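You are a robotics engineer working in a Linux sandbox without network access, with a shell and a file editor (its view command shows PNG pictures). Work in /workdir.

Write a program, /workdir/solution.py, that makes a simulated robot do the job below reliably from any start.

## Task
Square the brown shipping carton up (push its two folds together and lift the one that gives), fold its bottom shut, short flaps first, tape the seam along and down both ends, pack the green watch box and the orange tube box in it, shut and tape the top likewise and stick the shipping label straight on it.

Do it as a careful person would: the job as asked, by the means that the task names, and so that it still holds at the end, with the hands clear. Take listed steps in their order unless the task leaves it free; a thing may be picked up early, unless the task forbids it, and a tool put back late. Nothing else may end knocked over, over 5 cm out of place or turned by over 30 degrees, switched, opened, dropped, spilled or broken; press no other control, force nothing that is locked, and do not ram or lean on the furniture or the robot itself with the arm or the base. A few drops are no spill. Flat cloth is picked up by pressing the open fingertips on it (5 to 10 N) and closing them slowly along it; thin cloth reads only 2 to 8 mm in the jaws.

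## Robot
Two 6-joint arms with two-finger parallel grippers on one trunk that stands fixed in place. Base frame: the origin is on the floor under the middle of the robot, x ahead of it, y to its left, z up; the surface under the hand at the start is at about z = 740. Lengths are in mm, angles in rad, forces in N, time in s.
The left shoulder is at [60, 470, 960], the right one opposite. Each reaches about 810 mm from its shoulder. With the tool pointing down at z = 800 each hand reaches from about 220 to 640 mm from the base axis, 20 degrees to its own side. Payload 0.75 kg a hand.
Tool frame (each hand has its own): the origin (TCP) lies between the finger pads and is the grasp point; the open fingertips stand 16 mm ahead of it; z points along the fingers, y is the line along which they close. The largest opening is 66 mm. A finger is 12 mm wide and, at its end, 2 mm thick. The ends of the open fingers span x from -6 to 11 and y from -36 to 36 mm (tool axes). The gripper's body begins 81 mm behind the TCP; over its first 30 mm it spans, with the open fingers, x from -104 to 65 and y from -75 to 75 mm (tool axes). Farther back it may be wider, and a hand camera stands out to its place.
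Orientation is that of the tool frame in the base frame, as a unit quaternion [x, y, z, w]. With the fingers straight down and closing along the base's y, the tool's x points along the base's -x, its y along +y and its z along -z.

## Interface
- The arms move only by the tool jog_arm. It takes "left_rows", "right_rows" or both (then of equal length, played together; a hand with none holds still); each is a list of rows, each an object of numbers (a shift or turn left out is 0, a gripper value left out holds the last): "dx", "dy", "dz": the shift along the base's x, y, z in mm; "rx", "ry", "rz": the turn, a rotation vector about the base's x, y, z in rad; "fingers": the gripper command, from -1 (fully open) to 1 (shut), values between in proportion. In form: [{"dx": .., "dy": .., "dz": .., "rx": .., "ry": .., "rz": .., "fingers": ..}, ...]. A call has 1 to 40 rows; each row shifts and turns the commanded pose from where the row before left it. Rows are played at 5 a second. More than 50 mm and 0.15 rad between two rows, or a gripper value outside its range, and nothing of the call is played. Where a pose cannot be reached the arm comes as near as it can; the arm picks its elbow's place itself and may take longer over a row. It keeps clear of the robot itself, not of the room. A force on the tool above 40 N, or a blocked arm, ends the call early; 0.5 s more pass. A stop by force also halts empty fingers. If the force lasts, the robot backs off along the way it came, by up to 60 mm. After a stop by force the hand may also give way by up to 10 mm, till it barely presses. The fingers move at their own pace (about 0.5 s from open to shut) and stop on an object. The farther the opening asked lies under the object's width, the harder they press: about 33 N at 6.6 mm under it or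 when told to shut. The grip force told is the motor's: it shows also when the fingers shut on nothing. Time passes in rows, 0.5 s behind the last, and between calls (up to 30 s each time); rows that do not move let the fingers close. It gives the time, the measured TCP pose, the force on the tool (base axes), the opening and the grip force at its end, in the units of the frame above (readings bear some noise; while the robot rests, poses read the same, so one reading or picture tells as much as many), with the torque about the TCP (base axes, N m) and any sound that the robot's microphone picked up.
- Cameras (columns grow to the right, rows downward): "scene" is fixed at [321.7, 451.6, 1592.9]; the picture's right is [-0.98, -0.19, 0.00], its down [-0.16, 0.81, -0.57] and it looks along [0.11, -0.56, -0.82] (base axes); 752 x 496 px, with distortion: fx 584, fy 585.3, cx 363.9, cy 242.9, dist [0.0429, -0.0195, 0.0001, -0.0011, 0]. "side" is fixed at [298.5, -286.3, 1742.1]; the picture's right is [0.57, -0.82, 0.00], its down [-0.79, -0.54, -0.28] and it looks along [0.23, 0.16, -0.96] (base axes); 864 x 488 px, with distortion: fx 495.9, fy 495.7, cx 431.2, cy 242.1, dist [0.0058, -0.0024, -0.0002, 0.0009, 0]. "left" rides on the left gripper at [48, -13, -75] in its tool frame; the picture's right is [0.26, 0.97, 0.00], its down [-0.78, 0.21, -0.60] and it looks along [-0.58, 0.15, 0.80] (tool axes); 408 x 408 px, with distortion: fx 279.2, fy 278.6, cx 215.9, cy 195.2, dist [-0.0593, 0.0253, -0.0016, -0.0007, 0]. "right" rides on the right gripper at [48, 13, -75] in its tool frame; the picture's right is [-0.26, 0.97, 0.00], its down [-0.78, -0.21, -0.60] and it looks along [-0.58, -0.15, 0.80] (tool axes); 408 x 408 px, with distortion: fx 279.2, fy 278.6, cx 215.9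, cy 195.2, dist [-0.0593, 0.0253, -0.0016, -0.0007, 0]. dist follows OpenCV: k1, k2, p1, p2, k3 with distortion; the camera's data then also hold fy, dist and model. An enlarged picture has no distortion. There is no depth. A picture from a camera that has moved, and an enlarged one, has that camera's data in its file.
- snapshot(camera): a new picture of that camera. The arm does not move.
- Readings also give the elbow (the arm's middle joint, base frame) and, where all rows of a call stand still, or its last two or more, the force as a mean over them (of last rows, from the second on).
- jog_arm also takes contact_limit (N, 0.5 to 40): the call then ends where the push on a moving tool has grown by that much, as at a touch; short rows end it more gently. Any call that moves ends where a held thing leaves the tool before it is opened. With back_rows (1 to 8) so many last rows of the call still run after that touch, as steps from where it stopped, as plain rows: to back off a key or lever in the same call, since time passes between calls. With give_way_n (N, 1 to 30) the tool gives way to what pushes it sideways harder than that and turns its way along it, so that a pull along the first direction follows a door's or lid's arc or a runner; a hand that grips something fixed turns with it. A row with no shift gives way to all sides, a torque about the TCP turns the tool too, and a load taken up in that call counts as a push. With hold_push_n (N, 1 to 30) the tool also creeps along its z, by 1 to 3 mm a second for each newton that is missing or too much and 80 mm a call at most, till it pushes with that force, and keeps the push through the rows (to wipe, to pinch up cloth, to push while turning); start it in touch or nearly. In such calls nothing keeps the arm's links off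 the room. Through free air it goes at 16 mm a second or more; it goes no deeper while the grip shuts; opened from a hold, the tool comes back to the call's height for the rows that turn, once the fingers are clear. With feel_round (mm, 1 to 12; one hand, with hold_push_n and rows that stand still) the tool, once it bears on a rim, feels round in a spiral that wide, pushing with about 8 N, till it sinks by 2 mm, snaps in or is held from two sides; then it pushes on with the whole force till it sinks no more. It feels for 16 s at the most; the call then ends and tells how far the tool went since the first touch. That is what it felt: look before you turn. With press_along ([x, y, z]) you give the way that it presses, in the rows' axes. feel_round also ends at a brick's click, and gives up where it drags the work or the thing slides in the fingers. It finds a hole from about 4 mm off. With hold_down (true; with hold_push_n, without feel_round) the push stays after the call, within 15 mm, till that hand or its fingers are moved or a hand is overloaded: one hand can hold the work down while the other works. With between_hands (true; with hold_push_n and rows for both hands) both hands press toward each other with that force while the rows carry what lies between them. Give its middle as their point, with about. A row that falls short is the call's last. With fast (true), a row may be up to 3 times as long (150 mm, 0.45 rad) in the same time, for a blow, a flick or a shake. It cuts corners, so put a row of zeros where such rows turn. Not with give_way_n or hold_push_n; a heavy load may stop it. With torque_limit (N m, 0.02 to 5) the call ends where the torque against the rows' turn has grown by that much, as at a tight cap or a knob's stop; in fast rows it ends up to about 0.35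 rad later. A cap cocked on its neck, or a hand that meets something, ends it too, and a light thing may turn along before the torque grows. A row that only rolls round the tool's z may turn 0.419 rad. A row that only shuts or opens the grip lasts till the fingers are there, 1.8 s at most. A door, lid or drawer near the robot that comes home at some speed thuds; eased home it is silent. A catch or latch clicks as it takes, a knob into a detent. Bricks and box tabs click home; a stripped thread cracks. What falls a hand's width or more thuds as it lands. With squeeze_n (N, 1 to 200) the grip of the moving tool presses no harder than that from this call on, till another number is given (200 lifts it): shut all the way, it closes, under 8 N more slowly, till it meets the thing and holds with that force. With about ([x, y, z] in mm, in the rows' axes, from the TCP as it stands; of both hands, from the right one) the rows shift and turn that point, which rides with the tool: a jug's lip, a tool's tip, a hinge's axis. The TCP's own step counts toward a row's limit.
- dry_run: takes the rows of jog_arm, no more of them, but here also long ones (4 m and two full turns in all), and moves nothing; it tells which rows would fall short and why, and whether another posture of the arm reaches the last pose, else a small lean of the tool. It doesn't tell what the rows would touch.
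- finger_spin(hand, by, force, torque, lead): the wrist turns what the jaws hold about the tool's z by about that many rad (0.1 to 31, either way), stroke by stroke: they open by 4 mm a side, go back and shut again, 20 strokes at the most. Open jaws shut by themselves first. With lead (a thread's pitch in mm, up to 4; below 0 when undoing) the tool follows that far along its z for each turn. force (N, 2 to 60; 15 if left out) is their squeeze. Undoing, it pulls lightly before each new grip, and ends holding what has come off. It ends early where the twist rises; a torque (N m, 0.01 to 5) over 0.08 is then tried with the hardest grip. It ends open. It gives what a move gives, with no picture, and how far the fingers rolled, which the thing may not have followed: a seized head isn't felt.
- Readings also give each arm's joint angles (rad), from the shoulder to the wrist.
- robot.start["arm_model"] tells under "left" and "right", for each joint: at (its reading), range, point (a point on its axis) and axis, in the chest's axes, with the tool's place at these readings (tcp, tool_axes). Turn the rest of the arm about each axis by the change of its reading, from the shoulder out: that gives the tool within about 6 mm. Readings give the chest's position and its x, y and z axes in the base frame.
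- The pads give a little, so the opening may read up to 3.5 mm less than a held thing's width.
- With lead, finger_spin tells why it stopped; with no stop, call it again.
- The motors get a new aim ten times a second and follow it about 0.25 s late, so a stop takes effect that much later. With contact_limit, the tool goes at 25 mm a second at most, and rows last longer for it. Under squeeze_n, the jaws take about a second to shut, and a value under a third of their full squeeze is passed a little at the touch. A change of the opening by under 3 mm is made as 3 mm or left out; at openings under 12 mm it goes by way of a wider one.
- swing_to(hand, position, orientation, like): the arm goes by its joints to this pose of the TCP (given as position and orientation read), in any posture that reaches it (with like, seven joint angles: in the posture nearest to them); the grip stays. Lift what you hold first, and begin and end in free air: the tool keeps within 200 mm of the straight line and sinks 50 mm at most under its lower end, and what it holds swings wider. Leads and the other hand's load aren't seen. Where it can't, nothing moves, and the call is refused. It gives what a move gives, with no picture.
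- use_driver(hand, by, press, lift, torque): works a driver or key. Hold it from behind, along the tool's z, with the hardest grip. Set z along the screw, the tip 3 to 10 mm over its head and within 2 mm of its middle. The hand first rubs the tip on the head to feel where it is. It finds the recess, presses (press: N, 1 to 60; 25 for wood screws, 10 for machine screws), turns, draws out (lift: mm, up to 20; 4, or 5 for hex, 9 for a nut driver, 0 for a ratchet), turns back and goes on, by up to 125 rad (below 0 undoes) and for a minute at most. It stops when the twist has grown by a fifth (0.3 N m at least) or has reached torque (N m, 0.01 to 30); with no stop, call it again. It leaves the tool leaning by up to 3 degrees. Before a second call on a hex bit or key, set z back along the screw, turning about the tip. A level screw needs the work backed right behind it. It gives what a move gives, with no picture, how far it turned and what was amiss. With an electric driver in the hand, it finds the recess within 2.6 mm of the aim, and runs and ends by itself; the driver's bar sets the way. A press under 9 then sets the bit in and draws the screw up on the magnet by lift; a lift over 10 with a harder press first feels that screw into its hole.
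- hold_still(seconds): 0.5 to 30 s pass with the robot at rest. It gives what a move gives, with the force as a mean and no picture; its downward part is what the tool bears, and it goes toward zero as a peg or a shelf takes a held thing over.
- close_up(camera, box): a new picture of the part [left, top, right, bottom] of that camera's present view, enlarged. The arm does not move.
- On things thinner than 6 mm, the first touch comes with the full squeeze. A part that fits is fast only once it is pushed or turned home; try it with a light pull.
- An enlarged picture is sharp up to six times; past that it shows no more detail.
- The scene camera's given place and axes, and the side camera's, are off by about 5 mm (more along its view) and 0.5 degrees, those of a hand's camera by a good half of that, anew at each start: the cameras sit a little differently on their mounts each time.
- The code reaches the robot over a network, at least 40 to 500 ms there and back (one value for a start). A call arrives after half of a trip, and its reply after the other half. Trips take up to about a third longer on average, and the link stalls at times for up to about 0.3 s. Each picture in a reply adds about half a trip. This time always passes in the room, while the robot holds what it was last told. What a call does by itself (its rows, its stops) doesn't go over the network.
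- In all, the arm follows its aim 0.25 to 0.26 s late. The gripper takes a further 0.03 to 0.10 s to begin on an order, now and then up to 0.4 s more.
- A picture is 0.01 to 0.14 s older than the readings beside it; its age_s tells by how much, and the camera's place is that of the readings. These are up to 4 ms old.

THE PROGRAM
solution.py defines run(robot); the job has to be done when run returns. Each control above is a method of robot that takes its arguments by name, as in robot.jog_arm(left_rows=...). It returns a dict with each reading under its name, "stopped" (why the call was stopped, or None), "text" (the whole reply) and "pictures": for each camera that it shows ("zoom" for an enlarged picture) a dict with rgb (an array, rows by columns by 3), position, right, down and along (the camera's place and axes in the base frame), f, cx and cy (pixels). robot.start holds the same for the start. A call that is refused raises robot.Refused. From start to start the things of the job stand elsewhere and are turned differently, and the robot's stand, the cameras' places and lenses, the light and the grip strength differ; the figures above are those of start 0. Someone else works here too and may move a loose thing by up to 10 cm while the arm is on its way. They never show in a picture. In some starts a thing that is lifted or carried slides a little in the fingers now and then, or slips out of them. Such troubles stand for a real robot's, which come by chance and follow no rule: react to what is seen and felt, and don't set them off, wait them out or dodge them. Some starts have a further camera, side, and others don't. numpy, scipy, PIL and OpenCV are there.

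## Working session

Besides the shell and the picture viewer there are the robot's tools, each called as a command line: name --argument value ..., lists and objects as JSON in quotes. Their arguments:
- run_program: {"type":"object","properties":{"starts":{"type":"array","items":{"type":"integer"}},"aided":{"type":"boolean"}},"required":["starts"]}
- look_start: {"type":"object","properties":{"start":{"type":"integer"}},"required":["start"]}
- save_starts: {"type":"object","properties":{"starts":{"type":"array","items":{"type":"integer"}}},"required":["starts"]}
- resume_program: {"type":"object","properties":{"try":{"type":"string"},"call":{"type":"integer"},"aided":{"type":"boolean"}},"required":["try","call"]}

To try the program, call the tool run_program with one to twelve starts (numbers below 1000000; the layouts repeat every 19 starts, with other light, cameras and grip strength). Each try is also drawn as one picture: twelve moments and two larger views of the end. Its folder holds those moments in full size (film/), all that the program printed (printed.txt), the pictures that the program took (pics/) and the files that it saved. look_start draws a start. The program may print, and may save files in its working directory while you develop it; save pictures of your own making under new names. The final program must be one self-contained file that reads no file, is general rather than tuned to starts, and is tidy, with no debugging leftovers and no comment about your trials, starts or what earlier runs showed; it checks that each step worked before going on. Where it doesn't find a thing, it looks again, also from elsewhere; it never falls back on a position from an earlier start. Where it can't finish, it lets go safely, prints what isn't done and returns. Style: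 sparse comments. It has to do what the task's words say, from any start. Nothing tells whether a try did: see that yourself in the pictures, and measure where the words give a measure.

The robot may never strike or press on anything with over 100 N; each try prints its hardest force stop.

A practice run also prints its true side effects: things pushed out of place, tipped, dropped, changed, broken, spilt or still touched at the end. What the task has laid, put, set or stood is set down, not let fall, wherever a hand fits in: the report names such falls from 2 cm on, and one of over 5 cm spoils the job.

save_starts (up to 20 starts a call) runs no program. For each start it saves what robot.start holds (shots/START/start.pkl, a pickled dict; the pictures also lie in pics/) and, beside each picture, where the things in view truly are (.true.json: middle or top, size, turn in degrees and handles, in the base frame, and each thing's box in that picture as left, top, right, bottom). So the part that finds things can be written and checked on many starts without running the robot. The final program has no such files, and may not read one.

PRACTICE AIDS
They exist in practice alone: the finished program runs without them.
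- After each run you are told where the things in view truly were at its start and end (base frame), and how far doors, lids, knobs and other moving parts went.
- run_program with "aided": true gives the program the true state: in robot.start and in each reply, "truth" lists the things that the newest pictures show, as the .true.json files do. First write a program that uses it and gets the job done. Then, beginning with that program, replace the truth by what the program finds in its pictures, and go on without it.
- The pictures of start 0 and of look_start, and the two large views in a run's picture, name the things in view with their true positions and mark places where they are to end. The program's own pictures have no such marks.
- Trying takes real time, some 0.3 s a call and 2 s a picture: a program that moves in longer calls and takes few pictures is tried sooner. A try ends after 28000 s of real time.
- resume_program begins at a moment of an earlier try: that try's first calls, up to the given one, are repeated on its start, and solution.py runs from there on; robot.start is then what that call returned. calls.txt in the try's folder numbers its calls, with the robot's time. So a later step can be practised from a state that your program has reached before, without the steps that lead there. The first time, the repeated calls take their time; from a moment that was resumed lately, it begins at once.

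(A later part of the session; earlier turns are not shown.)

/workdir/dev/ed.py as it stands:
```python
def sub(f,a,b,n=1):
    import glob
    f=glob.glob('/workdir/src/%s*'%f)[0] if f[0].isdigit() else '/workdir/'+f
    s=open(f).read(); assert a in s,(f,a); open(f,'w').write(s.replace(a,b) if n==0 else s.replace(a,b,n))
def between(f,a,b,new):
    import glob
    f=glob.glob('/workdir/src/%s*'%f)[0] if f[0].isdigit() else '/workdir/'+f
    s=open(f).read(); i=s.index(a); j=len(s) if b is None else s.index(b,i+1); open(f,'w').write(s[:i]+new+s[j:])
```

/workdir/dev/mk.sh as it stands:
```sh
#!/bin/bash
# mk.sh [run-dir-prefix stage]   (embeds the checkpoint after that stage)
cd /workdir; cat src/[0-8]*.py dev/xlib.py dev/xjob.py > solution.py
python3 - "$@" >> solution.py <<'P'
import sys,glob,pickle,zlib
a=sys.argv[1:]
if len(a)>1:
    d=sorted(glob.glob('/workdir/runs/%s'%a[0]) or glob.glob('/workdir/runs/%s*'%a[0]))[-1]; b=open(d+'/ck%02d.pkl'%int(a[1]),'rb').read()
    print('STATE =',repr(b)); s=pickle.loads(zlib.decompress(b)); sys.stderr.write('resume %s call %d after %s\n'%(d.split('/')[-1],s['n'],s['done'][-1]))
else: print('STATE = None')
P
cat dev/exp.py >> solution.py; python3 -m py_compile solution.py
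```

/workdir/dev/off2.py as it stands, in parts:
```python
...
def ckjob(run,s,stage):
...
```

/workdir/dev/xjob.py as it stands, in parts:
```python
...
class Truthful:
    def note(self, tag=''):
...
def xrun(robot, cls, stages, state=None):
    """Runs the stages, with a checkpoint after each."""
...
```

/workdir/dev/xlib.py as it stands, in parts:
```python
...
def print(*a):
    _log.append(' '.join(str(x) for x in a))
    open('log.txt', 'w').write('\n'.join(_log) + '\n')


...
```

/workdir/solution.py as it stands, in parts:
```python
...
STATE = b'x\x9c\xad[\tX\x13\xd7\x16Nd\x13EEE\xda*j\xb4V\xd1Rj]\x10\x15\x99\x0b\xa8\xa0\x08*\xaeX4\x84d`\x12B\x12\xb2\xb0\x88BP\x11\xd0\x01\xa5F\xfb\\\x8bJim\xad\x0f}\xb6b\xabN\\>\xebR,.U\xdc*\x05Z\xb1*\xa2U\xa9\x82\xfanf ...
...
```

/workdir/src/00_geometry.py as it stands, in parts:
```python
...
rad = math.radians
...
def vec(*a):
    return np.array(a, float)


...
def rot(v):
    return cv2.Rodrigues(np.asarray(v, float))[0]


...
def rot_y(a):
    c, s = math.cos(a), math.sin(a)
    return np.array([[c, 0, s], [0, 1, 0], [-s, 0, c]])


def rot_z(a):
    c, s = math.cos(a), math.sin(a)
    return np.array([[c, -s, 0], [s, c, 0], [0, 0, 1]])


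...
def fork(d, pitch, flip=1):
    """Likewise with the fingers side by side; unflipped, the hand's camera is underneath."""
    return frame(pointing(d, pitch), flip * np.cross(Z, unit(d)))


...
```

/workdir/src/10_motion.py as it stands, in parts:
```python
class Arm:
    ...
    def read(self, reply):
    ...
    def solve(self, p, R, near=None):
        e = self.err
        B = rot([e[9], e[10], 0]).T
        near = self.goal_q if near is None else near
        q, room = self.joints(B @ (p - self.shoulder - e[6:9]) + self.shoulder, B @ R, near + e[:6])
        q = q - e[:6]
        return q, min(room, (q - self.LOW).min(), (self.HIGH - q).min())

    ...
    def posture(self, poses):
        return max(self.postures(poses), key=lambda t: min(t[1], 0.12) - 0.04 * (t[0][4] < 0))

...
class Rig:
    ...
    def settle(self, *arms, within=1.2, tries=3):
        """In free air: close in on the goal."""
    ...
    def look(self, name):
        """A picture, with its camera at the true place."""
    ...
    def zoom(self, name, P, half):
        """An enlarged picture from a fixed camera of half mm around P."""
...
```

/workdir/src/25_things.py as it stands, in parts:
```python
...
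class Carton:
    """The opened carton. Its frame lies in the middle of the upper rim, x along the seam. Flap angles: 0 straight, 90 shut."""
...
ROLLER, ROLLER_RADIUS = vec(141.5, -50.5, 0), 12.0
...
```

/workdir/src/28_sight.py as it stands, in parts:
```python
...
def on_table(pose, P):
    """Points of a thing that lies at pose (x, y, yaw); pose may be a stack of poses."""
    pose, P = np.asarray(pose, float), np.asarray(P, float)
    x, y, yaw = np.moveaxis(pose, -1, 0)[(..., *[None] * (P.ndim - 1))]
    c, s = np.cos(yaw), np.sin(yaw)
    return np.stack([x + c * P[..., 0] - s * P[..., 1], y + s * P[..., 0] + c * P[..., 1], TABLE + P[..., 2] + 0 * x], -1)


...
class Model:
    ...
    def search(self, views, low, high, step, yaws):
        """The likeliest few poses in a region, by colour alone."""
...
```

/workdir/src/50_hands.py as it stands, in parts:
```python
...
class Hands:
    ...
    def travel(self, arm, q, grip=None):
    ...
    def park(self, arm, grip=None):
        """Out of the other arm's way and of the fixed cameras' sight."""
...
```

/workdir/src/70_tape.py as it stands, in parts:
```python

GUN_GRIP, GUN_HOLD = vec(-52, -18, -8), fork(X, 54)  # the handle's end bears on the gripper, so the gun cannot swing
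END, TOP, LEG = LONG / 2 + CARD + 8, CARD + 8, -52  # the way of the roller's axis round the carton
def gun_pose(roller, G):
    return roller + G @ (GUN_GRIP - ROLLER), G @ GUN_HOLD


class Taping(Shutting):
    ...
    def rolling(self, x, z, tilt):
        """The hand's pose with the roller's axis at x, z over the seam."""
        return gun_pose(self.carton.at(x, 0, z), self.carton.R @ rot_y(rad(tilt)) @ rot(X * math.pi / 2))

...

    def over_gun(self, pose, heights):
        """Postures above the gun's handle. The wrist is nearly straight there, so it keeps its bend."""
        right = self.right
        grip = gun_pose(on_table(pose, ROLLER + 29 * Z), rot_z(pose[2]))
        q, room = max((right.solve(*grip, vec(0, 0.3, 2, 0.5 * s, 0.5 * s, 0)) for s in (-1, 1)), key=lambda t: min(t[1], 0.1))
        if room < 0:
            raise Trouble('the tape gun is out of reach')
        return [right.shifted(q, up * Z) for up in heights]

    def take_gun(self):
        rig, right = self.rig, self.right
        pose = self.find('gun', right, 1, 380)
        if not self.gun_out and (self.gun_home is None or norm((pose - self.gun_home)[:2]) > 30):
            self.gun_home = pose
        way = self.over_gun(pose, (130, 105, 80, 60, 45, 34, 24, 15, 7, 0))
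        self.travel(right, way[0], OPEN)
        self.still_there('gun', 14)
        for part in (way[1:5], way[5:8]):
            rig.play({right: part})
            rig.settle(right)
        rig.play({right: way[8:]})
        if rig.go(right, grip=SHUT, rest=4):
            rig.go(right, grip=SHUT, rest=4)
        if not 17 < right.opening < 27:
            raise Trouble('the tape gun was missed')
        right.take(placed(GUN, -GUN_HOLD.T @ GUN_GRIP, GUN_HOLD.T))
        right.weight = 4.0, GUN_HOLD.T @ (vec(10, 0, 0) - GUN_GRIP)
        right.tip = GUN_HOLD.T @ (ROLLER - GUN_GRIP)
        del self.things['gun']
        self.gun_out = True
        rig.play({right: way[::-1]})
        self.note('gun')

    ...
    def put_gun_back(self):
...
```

View /workdir/v/a.png

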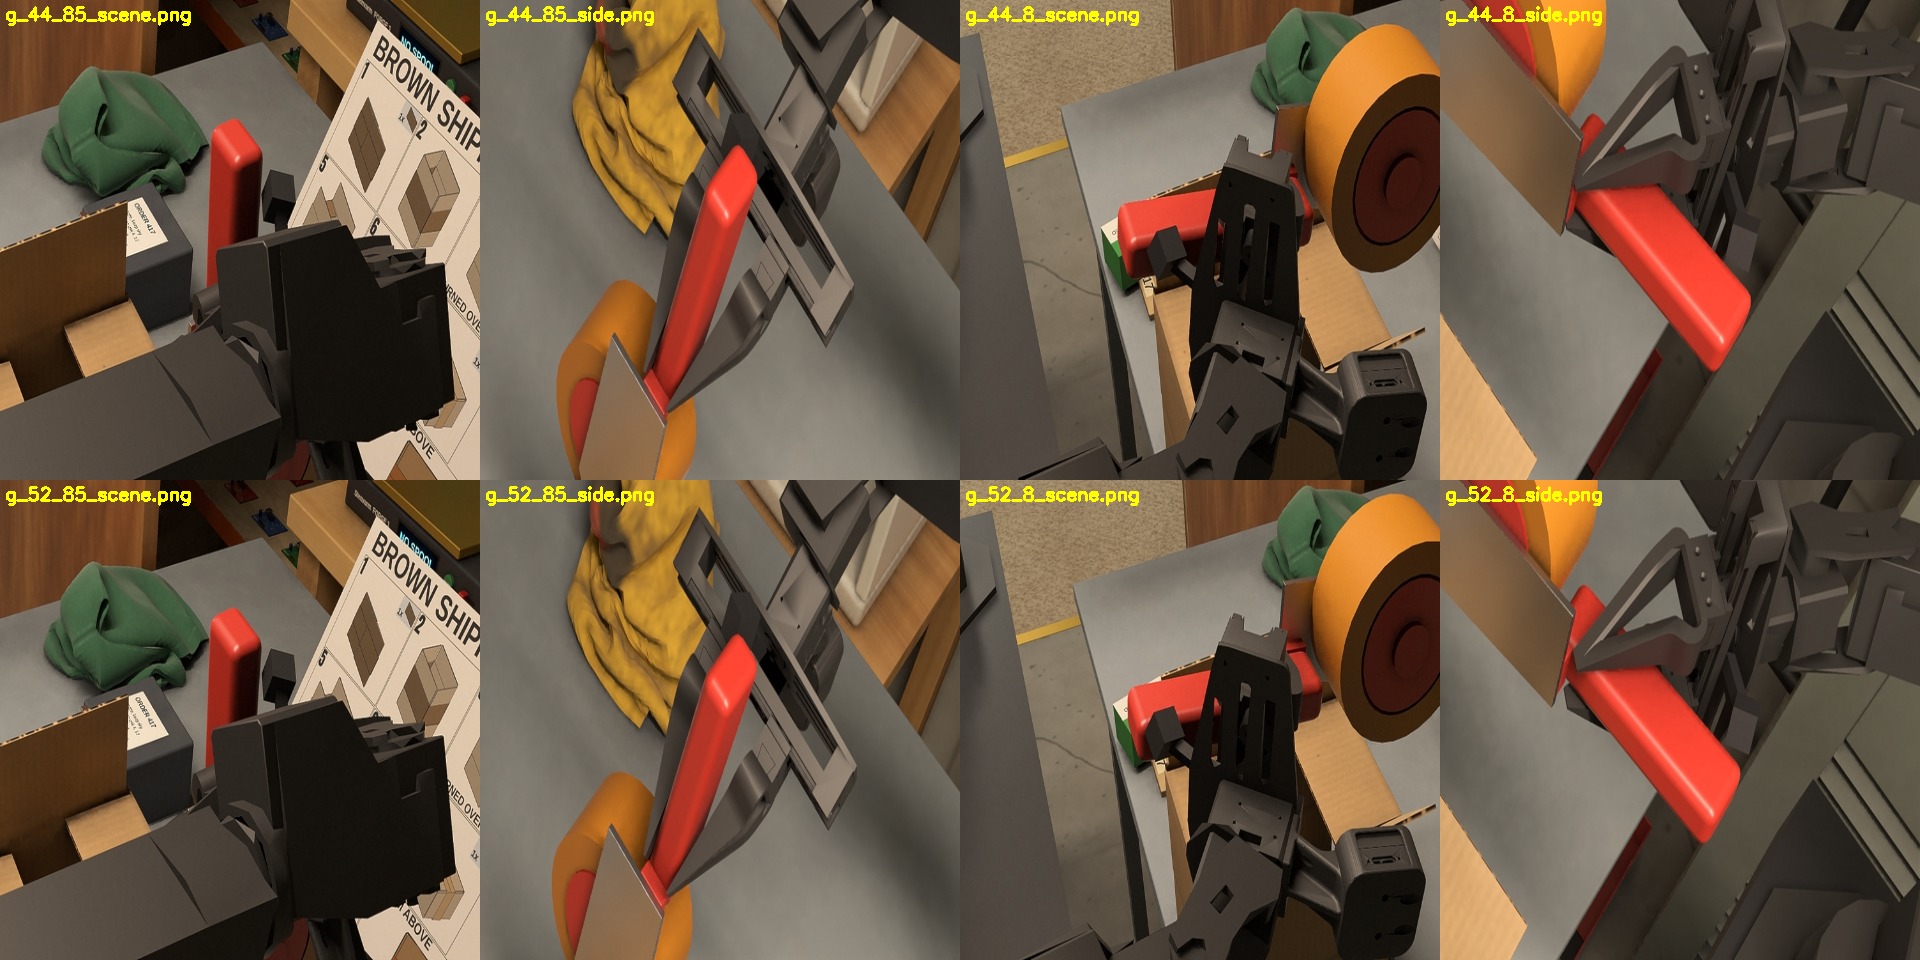

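```bash
cd /workdir
python3 - <<'E'
exec(open('dev/ed.py').read())
sub('70',"GUN_GRIP, GUN_HOLD = vec(-52, -18, -8), fork(X, 54)  # the handle's end bears on the gripper, so the gun cannot swing",
"GUN_GRIP, GUN_HOLD = vec(-47, -18, -8), rot_z(rad(-5)) @ fork(X, 49)  # the handle's end bears sideways on the camera's housing")
sub('70','''    def over_gun(self, pose, heights):''','''    def over_gun(self, pose, heights, aside=0):''')
sub('70','''        grip = gun_pose(on_table(pose, ROLLER + 29 * Z), rot_z(pose[2]))
''','''        p, R = gun_pose(on_table(pose, ROLLER + vec(0, aside, 29)), rot_z(pose[2]))
        grip = p, rot_z(-aside / 100) @ R
''')
sub('70',"(130, 105, 80, 60, 45, 34, 24, 15, 7, 0))","(130, 105, 80, 60, 45, 34, 24, 15, 7, 0), 4)")
E
cat > dev/exp.py <<'E'
class Dev(Truthful, Job):
    def steps(self):
        s = super().steps()
        return s[:4] + [('probe', self.probe), s[4]]

    def probe(self):
        rig, right = self.rig, self.right
        self.park(self.left)
        for gx in (0, 1):
            self.take_gun()
            rig.look('scene'); self.note('flat')
            for tilt, P in ((8, vec(520, -260, 1080)), (85, vec(440, -270, 900))):
                pose = gun_pose(P, rot_y(rad(tilt)) @ rot(X * math.pi / 2))
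                q, room = right.posture([pose])
                self.travel(right, q); rig.settle(right)
                p, R = right.pose; G = R @ GUN_HOLD.T
                for n in rig.fixed:
                    cam = rig.zoom(n, p + G @ vec(-60, 0, 20), 105)
                    if not gx: cv2.imwrite('g_%d_%d_%s.png' % (-gx, tilt, n), cam.rgb[..., ::-1])
                self.note('tilt %d' % tilt)
            self.put_gun_back()


def run(robot):
    xrun(robot, Dev, 99, STATE)
E
dev/mk.sh 061_start44 3
```

```text
resume 061_start44 call 180 after fold the near short flap of the bottom
```

resume_program --try "061_start44" --call 180 --aided true

```text
start 44: the program ran to its end; ended at 1006 s after 421 calls; force stops 1, the hardest at 40 N; side effects: none; picture: runs/066_start44/film.png
truly, at the start (base frame, mm): brown shipping carton middle [486.0, -38.0, 742.0], turned -92.0 degrees; green watch box middle [337.0, 223.0, 770.0], turned -167.0 degrees; brown shipping carton inside top [439.0, -36.0, 818.0], turned -92.0 degrees; orange tube box middle [499.0, 169.0, 768.0], turned 73.0 degrees; shipping label middle [604.0, 190.0, 815.0], turned -90.0 degrees; order board middle [420.0, 220.0, 744.0], turned -90.0 degrees; brown shipping carton left bottom flap middle [399.0, -4.0, 748.0], turned to 0.0 degrees (shut 90.0, open 0.0); brown shipping carton back bottom flap middle [389.0, -184.0, 751.0], turned to 0.0 degrees (shut 90.0, open 0.0); brown shipping carton front bottom flap middle [394.0, -34.0, 742.0], turned to 0.0 degrees (shut 90.0, open 0.0); brown shipping carton right bottom flap middle [392.0, -214.0, 744.0], turned to -0.0 degrees (shut 90.0, open 0.0); brown shipping carton left wall middle [487.0, -8.0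, 748.0], turned to 2.0 degrees (shut 90.0, open 0.0); brown shipping carton back wall middle [480.0, -187.0, 751.0], turned to 178.0 degrees (shut 90.0, open 0.0); brown shipping carton right wall middle [479.0, -218.0, 744.0], turned to 2.0 degrees (shut 90.0, open 0.0); label feeder middle [630.0, 190.0, 777.0], turned -90.0 degrees; brown shipping carton left top flap middle [574.0, -11.0, 748.0], turned to 0.0 degrees (shut 90.0, open 0.0); brown shipping carton front top flap middle [577.0, -41.0, 742.0], turned to 0.0 degrees (shut 90.0, open 0.0)
truly, at the end (base frame, mm): brown shipping carton middle [400.0, -33.0, 869.0], turned -171.0 degrees; green watch box middle [337.0, 223.0, 770.0], turned -167.0 degrees; brown shipping carton inside top [412.0, -109.0, 916.0], turned -171.0 degrees; orange tube box middle [499.0, 169.0, 768.0], turned 73.0 degrees; shipping label middle [604.0, 190.0, 815.0], turned -90.0 degrees; brown shipping carton back bottom flap middle [416.0, -148.0, 922.0], turned to 90.2 degrees (shut 90.0, open 0.0); brown shipping carton back wall middle [422.0, -185.0, 869.0], turned to 90.5 degrees (shut 90.0, open 0.0); brown shipping carton right bottom flap middle [343.0, -120.0, 918.0], turned to 89.9 degrees (shut 90.0, open 0.0); brown shipping carton right wall middle [305.0, -126.0, 869.0], turned to 89.5 degrees (shut 90.0, open 0.0); brown shipping carton left bottom flap middle [479.0, -98.0, 918.0], turned to 90.3 degrees (shut 90.0, open 0.0); brown shipping carton front bottom flap middle [406.0, -71.0, 922.0], turned to 90.0 degrees (shut 90.0, open 0.0); red tape gun middle [499.0, -462.0, 769.0], turned 9.0 degrees; brown shipping carton back top flap middle [422.0, -185.0, 778.0], turned to 0.6 degrees (shut 90.0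, open 0.0); order board middle [420.0, 220.0, 744.0], turned -90.0 degrees; brown shipping carton left wall middle [517.0, -93.0, 869.0], turned to 89.5 degrees (shut 90.0, open 0.0); brown shipping carton right top flap middle [305.0, -126.0, 782.0], turned to -0.0 degrees (shut 90.0, open 0.0)
truly, parts that move: brown shipping carton left bottom flap turns from 90 (shut) to 0 (open) degrees: 0 at the start, 0 to 91 on the way, 90.3 at the end; brown shipping carton back bottom flap turns from 90 (shut) to 0 (open) degrees: 0 at the start, -43.8 to 90.4 on the way, 90.2 at the end; brown shipping carton front bottom flap turns from 90 (shut) to 0 (open) degrees: 0 at the start, -1.4 to 90.1 on the way, 90 at the end; brown shipping carton right bottom flap turns from 90 (shut) to 0 (open) degrees: -0 at the start, -0 to 93.5 on the way, 89.9 at the end; brown shipping carton left wall turns from 90 (shut) to 0 (open) degrees: 2 at the start, 2 to 89.5 on the way, 89.5 at the end; brown shipping carton back wall turns from 90 (shut) to 0 (open) degrees: 178 at the start, 90.5 to 178 on the way, 90.5 at the end; brown shipping carton right wall turns from 90 (shut) to 0 (open) degrees: 2 at the start, 2 to 89.5 on the way, 89.5 at the end; brown shipping carton left top flap turns from 90 (shut) to 0 (open) degrees: 0 at the start, 0 to 0 on the way, 0 at the end
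```

```bash
cd /workdir; cat > dev/short.py <<'E'
import glob,re,sys
# short.py RUN [from-regex]: compact log with the gun's state
for d in sorted(glob.glob('/workdir/runs/%s*'%(sys.argv[1] or sorted(glob.glob('/workdir/runs/*'))[-1].split('/')[-1][:3]))):
    L=open(d+'/log.txt').read().split('\n'); print('##',d.split('/')[-1]); snd=''
    for a,b in zip(L,L[1:]):
        if a.startswith('  NOTE heard'): snd+=''.join({'rip':'*','snap':'S','thud':'THUD'}[w] for w in re.findall('rip|snap|thud',a))
        if re.search('TROUBLE|GAVE|TAPE|stopped|^==',a): print(a[:130])
        if a.startswith('  match gun'): m=a[14:29]
        if 'off in gun' in b:
            g=lambda k,s=b:' '.join(re.search(k+r' \[(.*?)\]',s)[1].split())
            R=re.search(r' R \[(.*?)\]',a)
            if len(sys.argv)<3 or re.search(sys.argv[2],a): print('%-4s %-11s R[%s] true[%s] turn[%s] T[%s] op %s'%(snd,a.split(' t=')[0].strip(),' '.join(R[1].split()) if R else m,g('roller'),g('turn'),g('T'),re.search(r'op \S+ (\S+)',a)[1])); snd=''
E
python3 dev/short.py ""; python3 - <<'E'
import glob,cv2,numpy as np
fs=sorted(glob.glob(sorted(glob.glob('/workdir/runs/*'))[-1]+'/g_*.png'))
ims=[cv2.putText(cv2.resize(cv2.imread(f),(400,400)),f.split('/')[-1],(5,20),0,0.6,(0,255,255),2) for f in fs]
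cv2.imwrite('/workdir/v/a.png',np.hstack(ims))
E
```

```text
## 066_start44
== 4 probe t=325 calls 180 cpu 0
     gun         R[  [ 496 -457]  ] true[221 -393 25] turn[-0.3 1.4 0.] T[-0.1 0.2 -0.] op 22.2
     flat        R[  [ 496 -457]  ] true[221 -393 25] turn[-0.3 1.4 0.] T[-0.1 0.2 -0.] op 22.2
     tilt 8      R[112 -166 161] true[114 -166 157] turn[-0.2 1. -0.3] T[0. 0.3 0.] op 22.5
     tilt 85     R[30 -170 -22] true[29 -168 -27] turn[-0.3 1.4 0.2] T[-0.1 0.1 -0.] op 22.2
     gun         R[  [ 502 -457]  ] true[228 -403 24] turn[-0.2 1. -1.2] T[-0.1 0.2 0.] op 22.2
     flat        R[  [ 502 -457]  ] true[227 -402 23] turn[-0.3 1.4 -1.] T[-0.1 0.2 0.] op 22.2
     tilt 8      R[112 -164 159] true[109 -160 152] turn[-0.2 1.2 -1.3] T[0. 0.2 0.1] op 22.5
     tilt 85     R[32 -172 -23] true[25 -169 -23] turn[-0.1 0.7 -1.4] T[0. 0. -0.] op 22.2
== 5 fold the long flaps of the bottom and tape them t=445 calls 259 cpu 2
  NOTE stopped in row 1 (right hand): the force on the tool passed its limit at 40 N (the readings are from after the stop); the c
     gun         R[  [ 498 -458]  ] true[193 -397 25] turn[-0.1 0.6 -0.8] T[-0.1 0.3 0.] op 22.5
     ready       R[144 -1 -63] true[136 3 -62] turn[-0.3 1.5 -1.5] T[0. 0.1 -0.] op 22.2
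     116 -52 80  R[117 -5 -55] true[120 2 -56] turn[-0.4 2.3 1.7] T[0.1 -0.7 -0.] op 23.5
*    116 -36 80  R[117 -6 -40] true[123 1 -41] turn[-0.4 2. 2.7] T[0.2 -0.9 -0.1] op 23.5
*    116 -20 80  R[114 -2 -14] true[122 4 -15] turn[-0.3 1.9 3.] T[0.1 -0.7 -0.1] op 23.5
     116 -5 80   R[113 -2 -1] true[120 2 -1] turn[-0.2 1.3 2.7] T[0.2 -0.8 -0.1] op 23.5
*    116 6 80    R[107 4 7] true[115 9 6] turn[-0.3 1.5 3.3] T[0.1 -0.4 -0.] op 23.5
     115 16 79   R[107 3 8] true[115 8 8] turn[-0.3 1.6 3.2] T[0.1 -0.3 0.] op 23.5
     106 16 77   R[98 0 18] true[97 8 15] turn[-0.5 2.5 0.2] T[-0.1 0.1 0.1] op 22.5
     104 11 75   R[96 -1 16] true[95 6 14] turn[-0.4 2. 0.3] T[0. -0.1 0.1] op 22.5
**   70 11 61    R[69 -5 15] true[70 -1 14] turn[-0.3 1.4 0.8] T[0.2 -0.4 0.1] op 22.8
     aside       R[68 -5 15] true[69 2 14] turn[-0.4 2. 0.7] T[0.1 -0.4 0.] op 22.8
**   38 11 54    R[37 -5 15] true[37 -1 14] turn[-0.2 1.2 0.5] T[0. -0.3 0.] op 22.8
*    6 11 47     R[4 -5 15] true[5 0 14] turn[-0.2 1.3 0.8] T[0.2 -0.4 0.] op 22.8
**   -25 11 40   R[-27 -3 15] true[-28 3 13] turn[-0.4 1.9 0.1] T[0. -0.5 -0.1] op 22.8
     after       R[-29 0 13] true[-28 3 14] turn[-0.2 1.1 1.1] T[0.1 -0.4 0.1] op 22.8
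*    -50 11 22   R[-52 -4 13] true[-52 1 14] turn[-0.3 1.6 1.2] T[0.1 -0.7 0.1] op 22.8
*    -75 11 22   R[-77 -4 11] true[-75 1 14] turn[-0.3 1.8 2.] T[0.1 -0.7 0.1] op 23.0
*    -100 11 22  R[-101 -5 10] true[-98 2 14] turn[-0.4 2.3 2.4] T[0.2 -0.7 0.1] op 23.0
     -121 11 28  R[-128 -11 0] true[-128 -5 -2] turn[-0.4 2.1 0.3] T[-0. 0.2 -0.1] op 22.5
     -121 -6 28  R[-124 -4 -11] true[-124 1 -13] turn[-0.3 1.8 0.2] T[-0. 0.4 0.1] op 22.5
*    -116 -12 28 R[-114 -4 -12] true[-120 -7 -22] turn[0.1 -0.7 -2.1] T[-0.1 1. -0.1] op 22.5
     -116 -24 28 R[-113 -5 -25] true[-121 -10 -36] turn[0.2 -1. -2.6] T[-0.2 1.2 0.1] op 22.8
*    -116 -36 28 R[-113 -4 -37] true[-121 -11 -48] turn[0.3 -1.4 -2.7] T[-0.2 1.2 0.] op 22.8
     -116 -52 28 R[-114 -6 -54] true[-121 -12 -65] turn[0.2 -1.3 -2.5] T[-0.1 1.2 0.] op 22.8
     near leg    R[-114 -6 -54] true[-121 -12 -65] turn[0.2 -1.3 -2.5] T[-0.1 1.2 0.] op 22.8
     taped       R[-149 -9 45] true[-157 -17 34] turn[0.3 -1.7 -2.6] T[0. 0.2 -0.1] op 22.5
  NOTE heard: snap, thud / stopped in row 21 (right hand): the held thing left the tool; the commanded pose is now the measured on
TROUBLE something slipped out of the right hand
STHUD gun         R[  [ 474 -531]  ] true[129 -520 24] turn[-0.2 1.2 -0.6] T[-0. 0.3 0.1] op 22.2
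     ready       R[143 -1 -64] true[139 0 -66] turn[-0.1 0.7 -0.5] T[0. 0.1 -0.] op 22.2
     116 -52 80  R[117 1 -55] true[120 4 -58] turn[-0.3 1.6 1.3] T[0.1 -0.6 0.] op 23.0
*    116 -36 80  R[114 -1 -41] true[123 4 -44] turn[-0.3 1.9 3.1] T[0.2 -0.7 -0.1] op 23.0
*    116 -20 80  R[114 -2 -16] true[122 0 -19] turn[-0.2 1. 3.] T[0.2 -0.8 -0.1] op 23.0
*    116 -5 80   R[113 -1 2] true[121 2 0] turn[-0.3 1.6 2.9] T[0.1 -0.7 -0.1] op 23.0
*    116 6 80    R[106 6 10] true[114 9 7] turn[-0.2 1.2 2.8] T[0. -0.4 -0.1] op 23.0
     115 16 79   R[107 6 10] true[114 8 7] turn[-0.2 1. 2.7] T[0.2 -0.3 0.] op 23.0
     106 16 77   R[101 -2 15] true[107 1 12] turn[-0.3 1.6 2.3] T[-0. -0.1 0.] op 23.0
     106 20 77   R[94 1 17] true[92 5 15] turn[-0.3 1.7 0.1] T[0.1 0.1 -0.] op 22.5
     104 11 75   R[93 2 17] true[92 5 14] turn[-0.3 1.7 0.1] T[-0. 0. 0.1] op 22.2
**   70 11 61    R[70 -4 16] true[70 -2 14] turn[-0.2 1.3 0.5] T[0.1 -0.4 0.1] op 22.2
     aside       R[69 -4 16] true[69 -2 14] turn[-0.2 1.3 0.5] T[0.2 -0.5 0.1] op 22.2
*    36 11 54    R[35 -2 16] true[36 1 14] turn[-0.3 1.5 0.5] T[0.1 -0.4 0.1] op 22.5
**   3 11 47     R[1 -1 16] true[1 2 13] turn[-0.3 1.5 0.2] T[0.1 -0.5 0.] op 22.5
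**   -30 11 40   R[-33 -2 15] true[-32 0 13] turn[-0.2 0.9 0.6] T[0.1 -0.6 0.] op 22.5
     after       R[-34 4 11] true[-31 1 14] turn[0.1 -0.6 2.] T[0.2 -0.7 0.2] op 22.8
*    -53 11 22   R[-57 -3 10] true[-52 -3 15] turn[-0.1 0.3 2.5] T[0.1 -0.5 0.1] op 22.8
*    -53 11 22   R[-56 2 9] true[-51 -2 16] turn[0.2 -1.2 3.1] T[0.1 -0.7 0.1] op 23.0
     -76 11 22   R[-80 -4 7] true[-74 -8 15] turn[0.2 -1.1 3.2] T[0.1 -0.6 0.2] op 23.0
     -100 11 22  R[-103 -4 7] true[-98 -10 13] turn[0.3 -1.7 2.9] T[0.1 -0.7 0.2] op 23.0
     -121 11 28  R[-128 -10 -1] true[-129 -16 -6] turn[0.2 -1.2 -0.6] T[0. 0.2 -0.1] op 22.0
     -121 -6 28  R[-127 -2 -13] true[-128 -8 -16] turn[0.3 -1.4 -0.3] T[0. 0.3 -0.] op 22.0
     -116 -12 28 R[-113 -3 -12] true[-123 -21 -26] turn[0.8 -4.6 -3.6] T[-0. 0.8 0.1] op 22.5
     -116 -24 28 R[-112 -3 -26] true[-122 -21 -40] turn[0.8 -4.4 -3.7] T[-0. 1. -0.2] op 22.5
     -116 -36 28 R[-112 -1 -38] true[-123 -20 -53] turn[0.9 -4.7 -3.8] T[-0.2 1.1 -0.1] op 22.5
     -116 -52 28 R[-112 -2 -54] true[-123 -21 -69] turn[0.8 -4.7 -3.7] T[-0.2 1.1 -0.] op 22.5
     near leg    R[-112 -2 -54] true[-123 -21 -69] turn[0.8 -4.7 -3.7] T[-0.2 1.1 -0.] op 22.5
S    taped       R[-149 -4 45] true[-160 -22 30] turn[0.8 -4.5 -3.9] T[0.1 0.3 0.1] op 22.5
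  TAPE (False,)
     gun         R[  [ 500 -460]  ] true[178 -409 23] turn[-0.2 0.9 -0.9] T[-0.1 0.2 0.] op 22.5
     ready       R[145 2 -59] true[137 16 -57] turn[-0.5 3. -1.4] T[0.1 0.1 -0.1] op 22.2
     116 -52 80  R[121 -1 -54] true[122 16 -54] turn[-0.7 4.1 1.3] T[0.1 -0.8 -0.1] op 23.0
     116 -36 80  R[120 -1 -31] true[121 16 -30] turn[-0.7 3.7 1.2] T[0.2 -0.7 -0.2] op 23.0
     116 -20 80  R[120 -1 -20] true[121 16 -19] turn[-0.7 3.7 1.3] T[0.2 -0.7 -0.2] op 23.0
  TAPE not begun
     gun         R[  [ 498 -457]  ] true[177 -410 24] turn[-0.1 0.7 -1.1] T[-0. 0.2 0.] op 22.2
     ready       R[146 0 -62] true[141 3 -65] turn[-0.2 1.3 -0.7] T[-0. 0.2 0.1] op 22.2
     116 -52 80  R[117 0 -57] true[121 4 -61] turn[-0.3 1.5 2.1] T[0.1 -0.6 -0.1] op 23.2
*    116 -36 80  R[113 -1 -39] true[121 3 -42] turn[-0.2 1.2 3.] T[0.2 -0.6 -0.1] op 23.2
*    116 -20 80  R[113 -2 -18] true[122 2 -21] turn[-0.3 1.5 3.3] T[0.2 -0.8 -0.1] op 23.2
*    116 -5 80   R[112 -1 0] true[122 1 -3] turn[-0.2 0.9 3.2] T[0.2 -0.7 -0.1] op 23.2
     115 6 80    R[108 3 9] true[117 7 5] turn[-0.2 1.3 3.1] T[0. -0.4 -0.1] op 23.2
*    114 16 79   R[105 5 11] true[115 8 7] turn[-0.2 1.1 3.4] T[0.2 -0.2 0.] op 23.2
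     105 16 77   R[103 -2 14] true[113 3 10] turn[-0.3 1.5 3.3] T[0.1 -0.1 0.] op 23.2
     105 20 77   R[94 2 18] true[92 8 14] turn[-0.4 2.2 -0.2] T[0.1 0.1 -0.] op 22.5
     103 11 75   R[93 4 18] true[93 11 14] turn[-0.5 2.6 0.3] T[-0.2 0.1 0.1] op 22.5
*    70 11 62    R[71 -5 17] true[71 0 13] turn[-0.3 1.8 0.1] T[0.2 -0.3 0.1] op 22.5
     aside       R[71 -5 17] true[73 2 14] turn[-0.4 2.3 0.8] T[0.2 -0.4 0.] op 22.5
*    41 11 57    R[41 -4 17] true[44 1 15] turn[-0.3 1.8 1.] T[0. -0.4 0.] op 22.5
**   12 11 51    R[13 -3 17] true[15 3 13] turn[-0.4 2. 0.5] T[0.1 -0.4 0.] op 22.5
*    -16 11 45   R[-17 -2 16] true[-14 1 14] turn[-0.2 1.3 1.] T[0.1 -0.5 0.] op 22.5
*    -45 11 40   R[-45 -3 16] true[-43 3 13] turn[-0.3 1.9 0.5] T[0.1 -0.5 0.] op 22.5
     after       R[-49 1 13] true[-45 3 14] turn[-0.2 1. 1.6] T[0.2 -0.5 0.1] op 22.8
*    -72 11 22   R[-75 -4 12] true[-70 -1 15] turn[-0.2 1.1 2.] T[0.1 -0.7 0.1] op 22.8
*    -100 11 22  R[-102 -4 11] true[-96 -1 15] turn[-0.2 1.1 2.4] T[0.2 -0.7 0.1] op 23.0
     -121 11 28  R[-129 -10 -1] true[-126 -8 -3] turn[-0.1 0.8 0.6] T[-0. 0.3 0.] op 22.5
     -121 -6 28  R[-125 -5 -12] true[-123 -3 -14] turn[-0.1 0.7 0.4] T[0. 0.4 0.1] op 22.2
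*    -116 -12 28 R[-114 -4 -13] true[-122 -16 -27] turn[0.5 -2.9 -3.3] T[-0.1 1. -0.1] op 22.5
*    -116 -24 28 R[-114 -3 -25] true[-124 -17 -40] turn[0.6 -3.5 -4.] T[-0.1 1.1 0.1] op 22.5
     -116 -36 28 R[-114 -3 -36] true[-121 -16 -50] turn[0.6 -3.2 -3.2] T[-0.2 1.1 0.1] op 22.5
     -116 -52 28 R[-114 -4 -54] true[-122 -17 -68] turn[0.5 -3. -3.2] T[-0.2 1.1 0.] op 22.5
     near leg    R[-114 -4 -54] true[-122 -17 -68] turn[0.5 -3. -3.2] T[-0.2 1.1 0.] op 22.5
     taped       R[-151 -5 45] true[-160 -19 29] turn[0.6 -3.1 -3.8] T[0.1 0.3 0.1] op 22.5
  TAPE (np.True_,)
== end t=1004 calls 601 cpu 17
```

View /workdir/v/a.png

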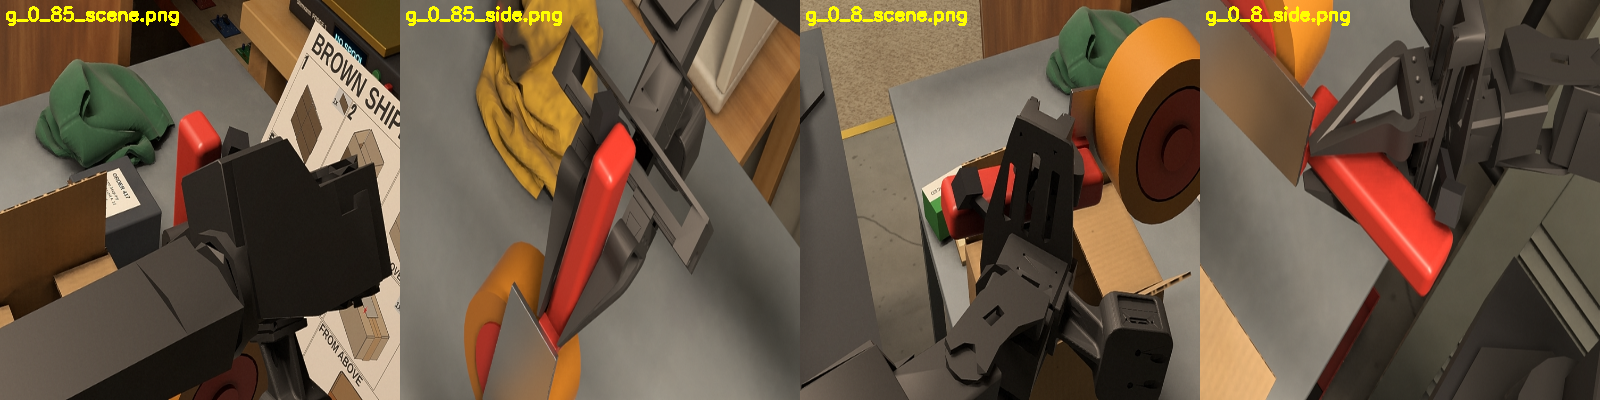

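```bash
cd /workdir; sed -n 1,25p dev/off2.py | cut -c1-160; grep -B3 -A3 "passed its limit" runs/066_start44/log.txt | cut -c1-150; cat > /tmp/cross.py <<'E'
exec(open('/workdir/dev/off2.py').read())
job=ckjob('061',44,3); right=job.right; right.err[:]=0
for pitch in (54,49,45):
    GUN_HOLD=rot_z(rad(-5))@fork(X,pitch)
    for z in (922,848):
        out=[]
        for x,y,yaw in ((370,-95,0),(400,-95,0),(370,-180,0),(400,-140,0),(400,-110,8),(400,-110,-6),(414,-145,15)):
            job.carton=Carton(vec(x,y,z),rot_z(rad(yaw)))
            def f(v):
                q=right.solve(*job.rolling(v[0],12,v[1]),vec(0.8,0.3,1.5,1,1,1.5))[0]; return [q[4]*math.cos(q[3]),q[4]*math.sin(q[3])]
            r=least_squares(f,[-40,40],x_scale=[50,10]); out.append('(%4.0f %3.0f)'%tuple(r.x)+('' if r.cost<1e-5 else '!'))
        print(pitch,z,*out)
E
python3 /tmp/cross.py
```

```text
import json,glob,pickle,sys,os
exec(''.join(open(f).read() for f in sorted(glob.glob('/workdir/src/[0-8]*.py'))))
from PIL import Image
np.set_printoptions(precision=1, suppress=True, linewidth=200)
def rundir(n=None,s=None):
    return sorted(glob.glob('/workdir/runs/'+('' if n is None else '%03d'%n)+'*'+('' if s is None else 'start%d'%s)))[-1]
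def loadpic(path):
    d=json.load(open(path[:-4]+'.json')); d['rgb']=np.array(Image.open(path).convert('RGB')); return d
def load(n,k,s=None):
    return Camera(loadpic(sorted(glob.glob(rundir(n,s)+'/pics/%03d_*.png'%k))[0]))
def rect(cam,o,ex,ey,xr,yr,s=3,grid=20,g=0.7):
    xs=np.arange(xr[0],xr[1],1/s); ys=np.arange(yr[1],yr[0],-1/s)
    P=np.asarray(o,float)+xs[None,:,None]*np.asarray(ex,float)+ys[:,None,None]*np.asarray(ey,float)
    uv=cam.project(P).astype(np.float32)
    im=cv2.remap(cam.rgb,uv[...,0],uv[...,1],cv2.INTER_LINEAR)
    im=(255*(im/255.)**g).astype(np.uint8)
    if grid:
        o2=im.copy()
        for x in range(int(np.ceil(xr[0]/grid)*grid),int(xr[1]),grid):
            c=int((x-xr[0])*s); cv2.line(o2,(c,0),(c,im.shape[0]),(0,255,255),1); cv2.putText(im,str(x),(c+1,10),0,0.33,(0,0,255))
        for y in range(int(np.ceil(yr[0]/grid)*grid),int(yr[1]),grid):
            c=int((yr[1]-y)*s); cv2.line(o2,(0,c),(im.shape[1],c),(0,255,255),1); cv2.putText(im,str(y),(1,c-2),0,0.33,(0,0,255))
        im=cv2.addWeighted(im,0.75,o2,0.25,0)
    return im
def save(im,n='a'): Image.fromarray(im).save('/workdir/v/%s.png'%n)
seen       t=517 L [ -2 -12   2] [ 0  3 12] R [-129 -108  248] [-1  0 -2] op 0.0 66.0 [ 403 -114  922] yaw 6 tilt 0 skew 1 [91 88 91 90] [ 0 -1  0  2]
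  match gun     [ 499 -460]   10 views 4 clear 0.67 shown 2.4 like 0.99 err [3 0] 0
  match gun     [ 498 -458]    2 views 3 clear 0.46 shown 1.4 like 1.00 err [1 3] -8
  NOTE stopped in row 1 (right hand): the force on the tool passed its limit at 40 N (the readings are from after the stop); the commanded pose is now
gun        t=545 L [ -2 -12   4] [ 1 -1  4] op 0.0 22.5 [ 404 -116  922] yaw 6 tilt 0 skew 1 [90 87 90 89] [ 0 -1  0  3]
      roller [ 193 -397   25] off in gun [-2 -3 -4] turn [-0.1  0.6 -0.8] T [-0.1  0.3  0. ]
ready      t=556 L [ -2 -12   2] [-2  0 14] R [144  -1 -63] [ 5  2 -4] op 0.0 22.2 [ 403 -113  922] yaw 6 tilt 0 skew 1 [90 88 90 90] [0 1 0 1]Traceback (most recent call last):
  File "/tmp/cross.py", line 2, in <module>
    job=ckjob('061',44,3); right=job.right; right.err[:]=0
  File "<string>", line 55, in ckjob
  File "<string>", line 6, in rundir
TypeError: %d format: a real number is required, not str
```

```bash
cd /workdir; sed -i "s/ckjob('061',44,3)/ckjob(61,44,3)/" /tmp/cross.py; python3 /tmp/cross.py; grep -h "passed its limit" -B1 runs/05[78]*/log.txt runs/061*/log.txt | cut -c1-110 | head -20
```

```text
54 922 (  32  36) (   2  36) (   4  32) ( -15  35) ( -68  34) (  51  36) (-122  24)
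54 848 ( -53  50) ( -83  50) ( -62  45) ( -91  48) (-139  47) ( -37  50) (-169  37)
49 922 (  93  33) (  63  33) (  45  31) (  35  32) ( -23  32) ( 116  33) ( -94  25)
49 848 (  16  45) ( -14  45) ( -17  42) ( -35  44) ( -89  43) (  38  44) (-140  36)
45 922 ( 147  31) ( 117  31) (  82  30) (  79  31) (  18  30) ( 175  30) ( -69  25)
45 848 (  75  41) (  45  41) (  22  40) (  13  41) ( -46  41) ( 102  41) (-115  35)
  match gun     [ 380 -507]    1 views 4 clear 0.53 shown 2.0 like 0.97 err [-1  6] 0
  NOTE stopped in row 1 (right hand): the force on the tool passed its limit at 45 N (the readings are from af
--
  match gun     [ 439 -411]   -2 views 4 clear 0.32 shown 2.0 like 0.51 err [1 6] -5
  NOTE stopped in row 1 (right hand): the force on the tool passed its limit at 49 N (the readings are from af
--
       green [ -4.  -6. -80.] -72.84925069124158 0 orang [ 94. 247. -80.] 100.15074930875842 0 op 62.8 0.1
  NOTE stopped in row 3 (left hand): the force on the tool passed its limit at 40 N (the readings are from aft
TROUBLE the left hand was held up (stopped in row 3 (left hand): the force on the tool passed its limit at 40 
--
  match flat    [ 446 -143]  -80 views 4 clear 0.56 shown 2.1 like 0.87 err [0 0] 0
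  NOTE stopped in row 3 (right hand): the force on the tool passed its limit at 46 N (the readings are from af
--
      roller [-163  -44   44] off in gun [ -6  -5 -17] turn [ 0.4 -2.4 -0.5] T [-0.1  0.3  0.1]
  NOTE stopped in row 2 (right hand): the force on the tool passed its limit at 46 N (the readings are from af
--
  match flat    [ 508 -210]  -82 views 4 clear 0.57 shown 2.0 like 0.84 err [ 0 -2] -0
  NOTE stopped in row 3 (right hand): the force on the tool passed its limit at 52 N (the readings are from af
```

```bash
cd /workdir; awk '/^near leg/{f=1} f' runs/061_start55/log.txt | cut -c1-200 | head -40
```

```text
near leg   t=540 L [ 8 49  4] [ 0  1 19] R [-84   5 -46] [-7 -1  0] op 0.0 26.4 [ 400 -107  922] yaw 3 tilt 0 skew 0 [93 90 93 90] [ 0 -1  0  2]
      roller [-123  -23  -84] off in gun [-17 -52  28] turn [  1.6  -9.  -15. ] T [ 0.1  0.5 -0.2]
taped      t=543 L [ 8 49  3] [ 0  0 19] R [-148    3   45] [ 0  0 -8] op 0.0 26.4 [ 400 -107  922] yaw 3 tilt 0 skew 0 [93 90 93 90] [ 0 -1  0  2]
      roller [-190  -25    7] off in gun [-18 -53  27] turn [  1.6  -8.8 -15.3] T [0.  0.3 0.1]
gun down   t=553 L [ 8 49  3] [ 3  1 18] op 0.0 21.8 [ 400 -107  922] yaw 3 tilt 0 skew 0 [92 90 92 90] [0 0 0 2]
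  fit  views 3 clear -0.05 shown 2.9 [360.56 -42.59   0.36] 1.072 [90. 90. 90. 90.]
  fit  views 3 clear -0.03 shown 3.0 [371.84  59.16   0.7 ] 1.072 [90. 90. 90. 90.]
  fit  views 3 clear -0.07 shown 2.9 [372.94 -50.09   0.48] 1.072 [90. 90. 90. 90.]
  fit  views 3 clear -0.07 shown 2.9 [346.53  77.72   1.  ] 1.072 [90. 90. 90. 90.]
  fit  views 3 clear -0.08 shown 2.7 [388.41 -47.38  -0.26] 1.072 [90. 90. 90. 90.]
  fit  views 3 clear -0.08 shown 2.1 [318.59  72.09   0.48] 1.072 [90. 90. 90. 90.]
  fit  views 3 clear -0.07 shown 3.0 [386.06 -63.97   0.42] 1.072 [90. 90. 90. 90.]
  fit  views 3 clear -0.03 shown 2.5 [528.59  66.19  -0.01] 1.072 [90. 90. 90. 90.]
  fit  views 3 clear -0.08 shown 2.8 [363.   -43.72   0.41] 1.072 [90. 90. 90. 90.]
  fit  views 3 clear -0.07 shown 2.9 [364.72  64.78   1.04] 1.072 [90. 90. 90. 90.]
TROUBLE the carton is not to be seen standing
trouble    t=599 L [ 297  384 1058] [1 0 0] R [ 246 -238 1059] [-1  0 -1] op 0.0 66.0 bbf=90 btf=2 fbf=90 ftf=1 lbf=90 lw=90 rbf=90 rtf=1 rw=90 [array([341.82, 296.45, 942.  ]), 137.96820849542289, 15
  fit  views 3 clear -0.04 shown 3.0 [391.12 -70.16  -0.17] 1.072 [90. 90. 90. 90.]
  fit  views 3 clear 0.03 shown 2.9 [396.78  55.22   0.97] 1.072 [90. 90. 90. 90.]
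  fit  views 3 clear -0.08 shown 2.9 [374.72 -51.78   0.52] 1.072 [90. 90. 90. 90.]
  fit  views 3 clear -0.05 shown 2.9 [365.19  68.53   0.43] 1.072 [90. 90. 90. 90.]
  fit  views 3 clear -0.09 shown 3.0 [379.22 -54.41   0.47] 1.072 [90. 90. 90. 90.]
  fit  views 3 clear -0.02 shown 2.9 [355.62  58.03   0.48] 1.072 [90. 90. 90. 90.]
  fit  views 3 clear -0.07 shown 2.6 [367.97 -47.84   0.04] 1.072 [90. 90. 90. 90.]
  fit  views 3 clear -0.12 shown 1.2 [ 205.44 -285.47   -0.01] 1.072 [90. 90. 90. 90.]
  fit  views 3 clear -0.04 shown 3.0 [400.69 -73.53   0.01] 1.072 [90. 90. 90. 90.]
  fit  views 3 clear -0.04 shown 2.7 [450.69  69.09  -0.65] 1.072 [90. 90. 90. 90.]
GAVE UP the carton is not to be seen standing
trouble    t=634 L [ 297  384 1058] [0 0 0] R [ 228 -165 1094] [ 0 -4 -4] op 0.0 66.0 bbf=90 btf=1 fbf=90 ftf=1 lbf=90 lw=90 rbf=90 rtf=1 rw=90 [array([287.81, 271.48, 898.  ]), 145.96820849542289, 16
```

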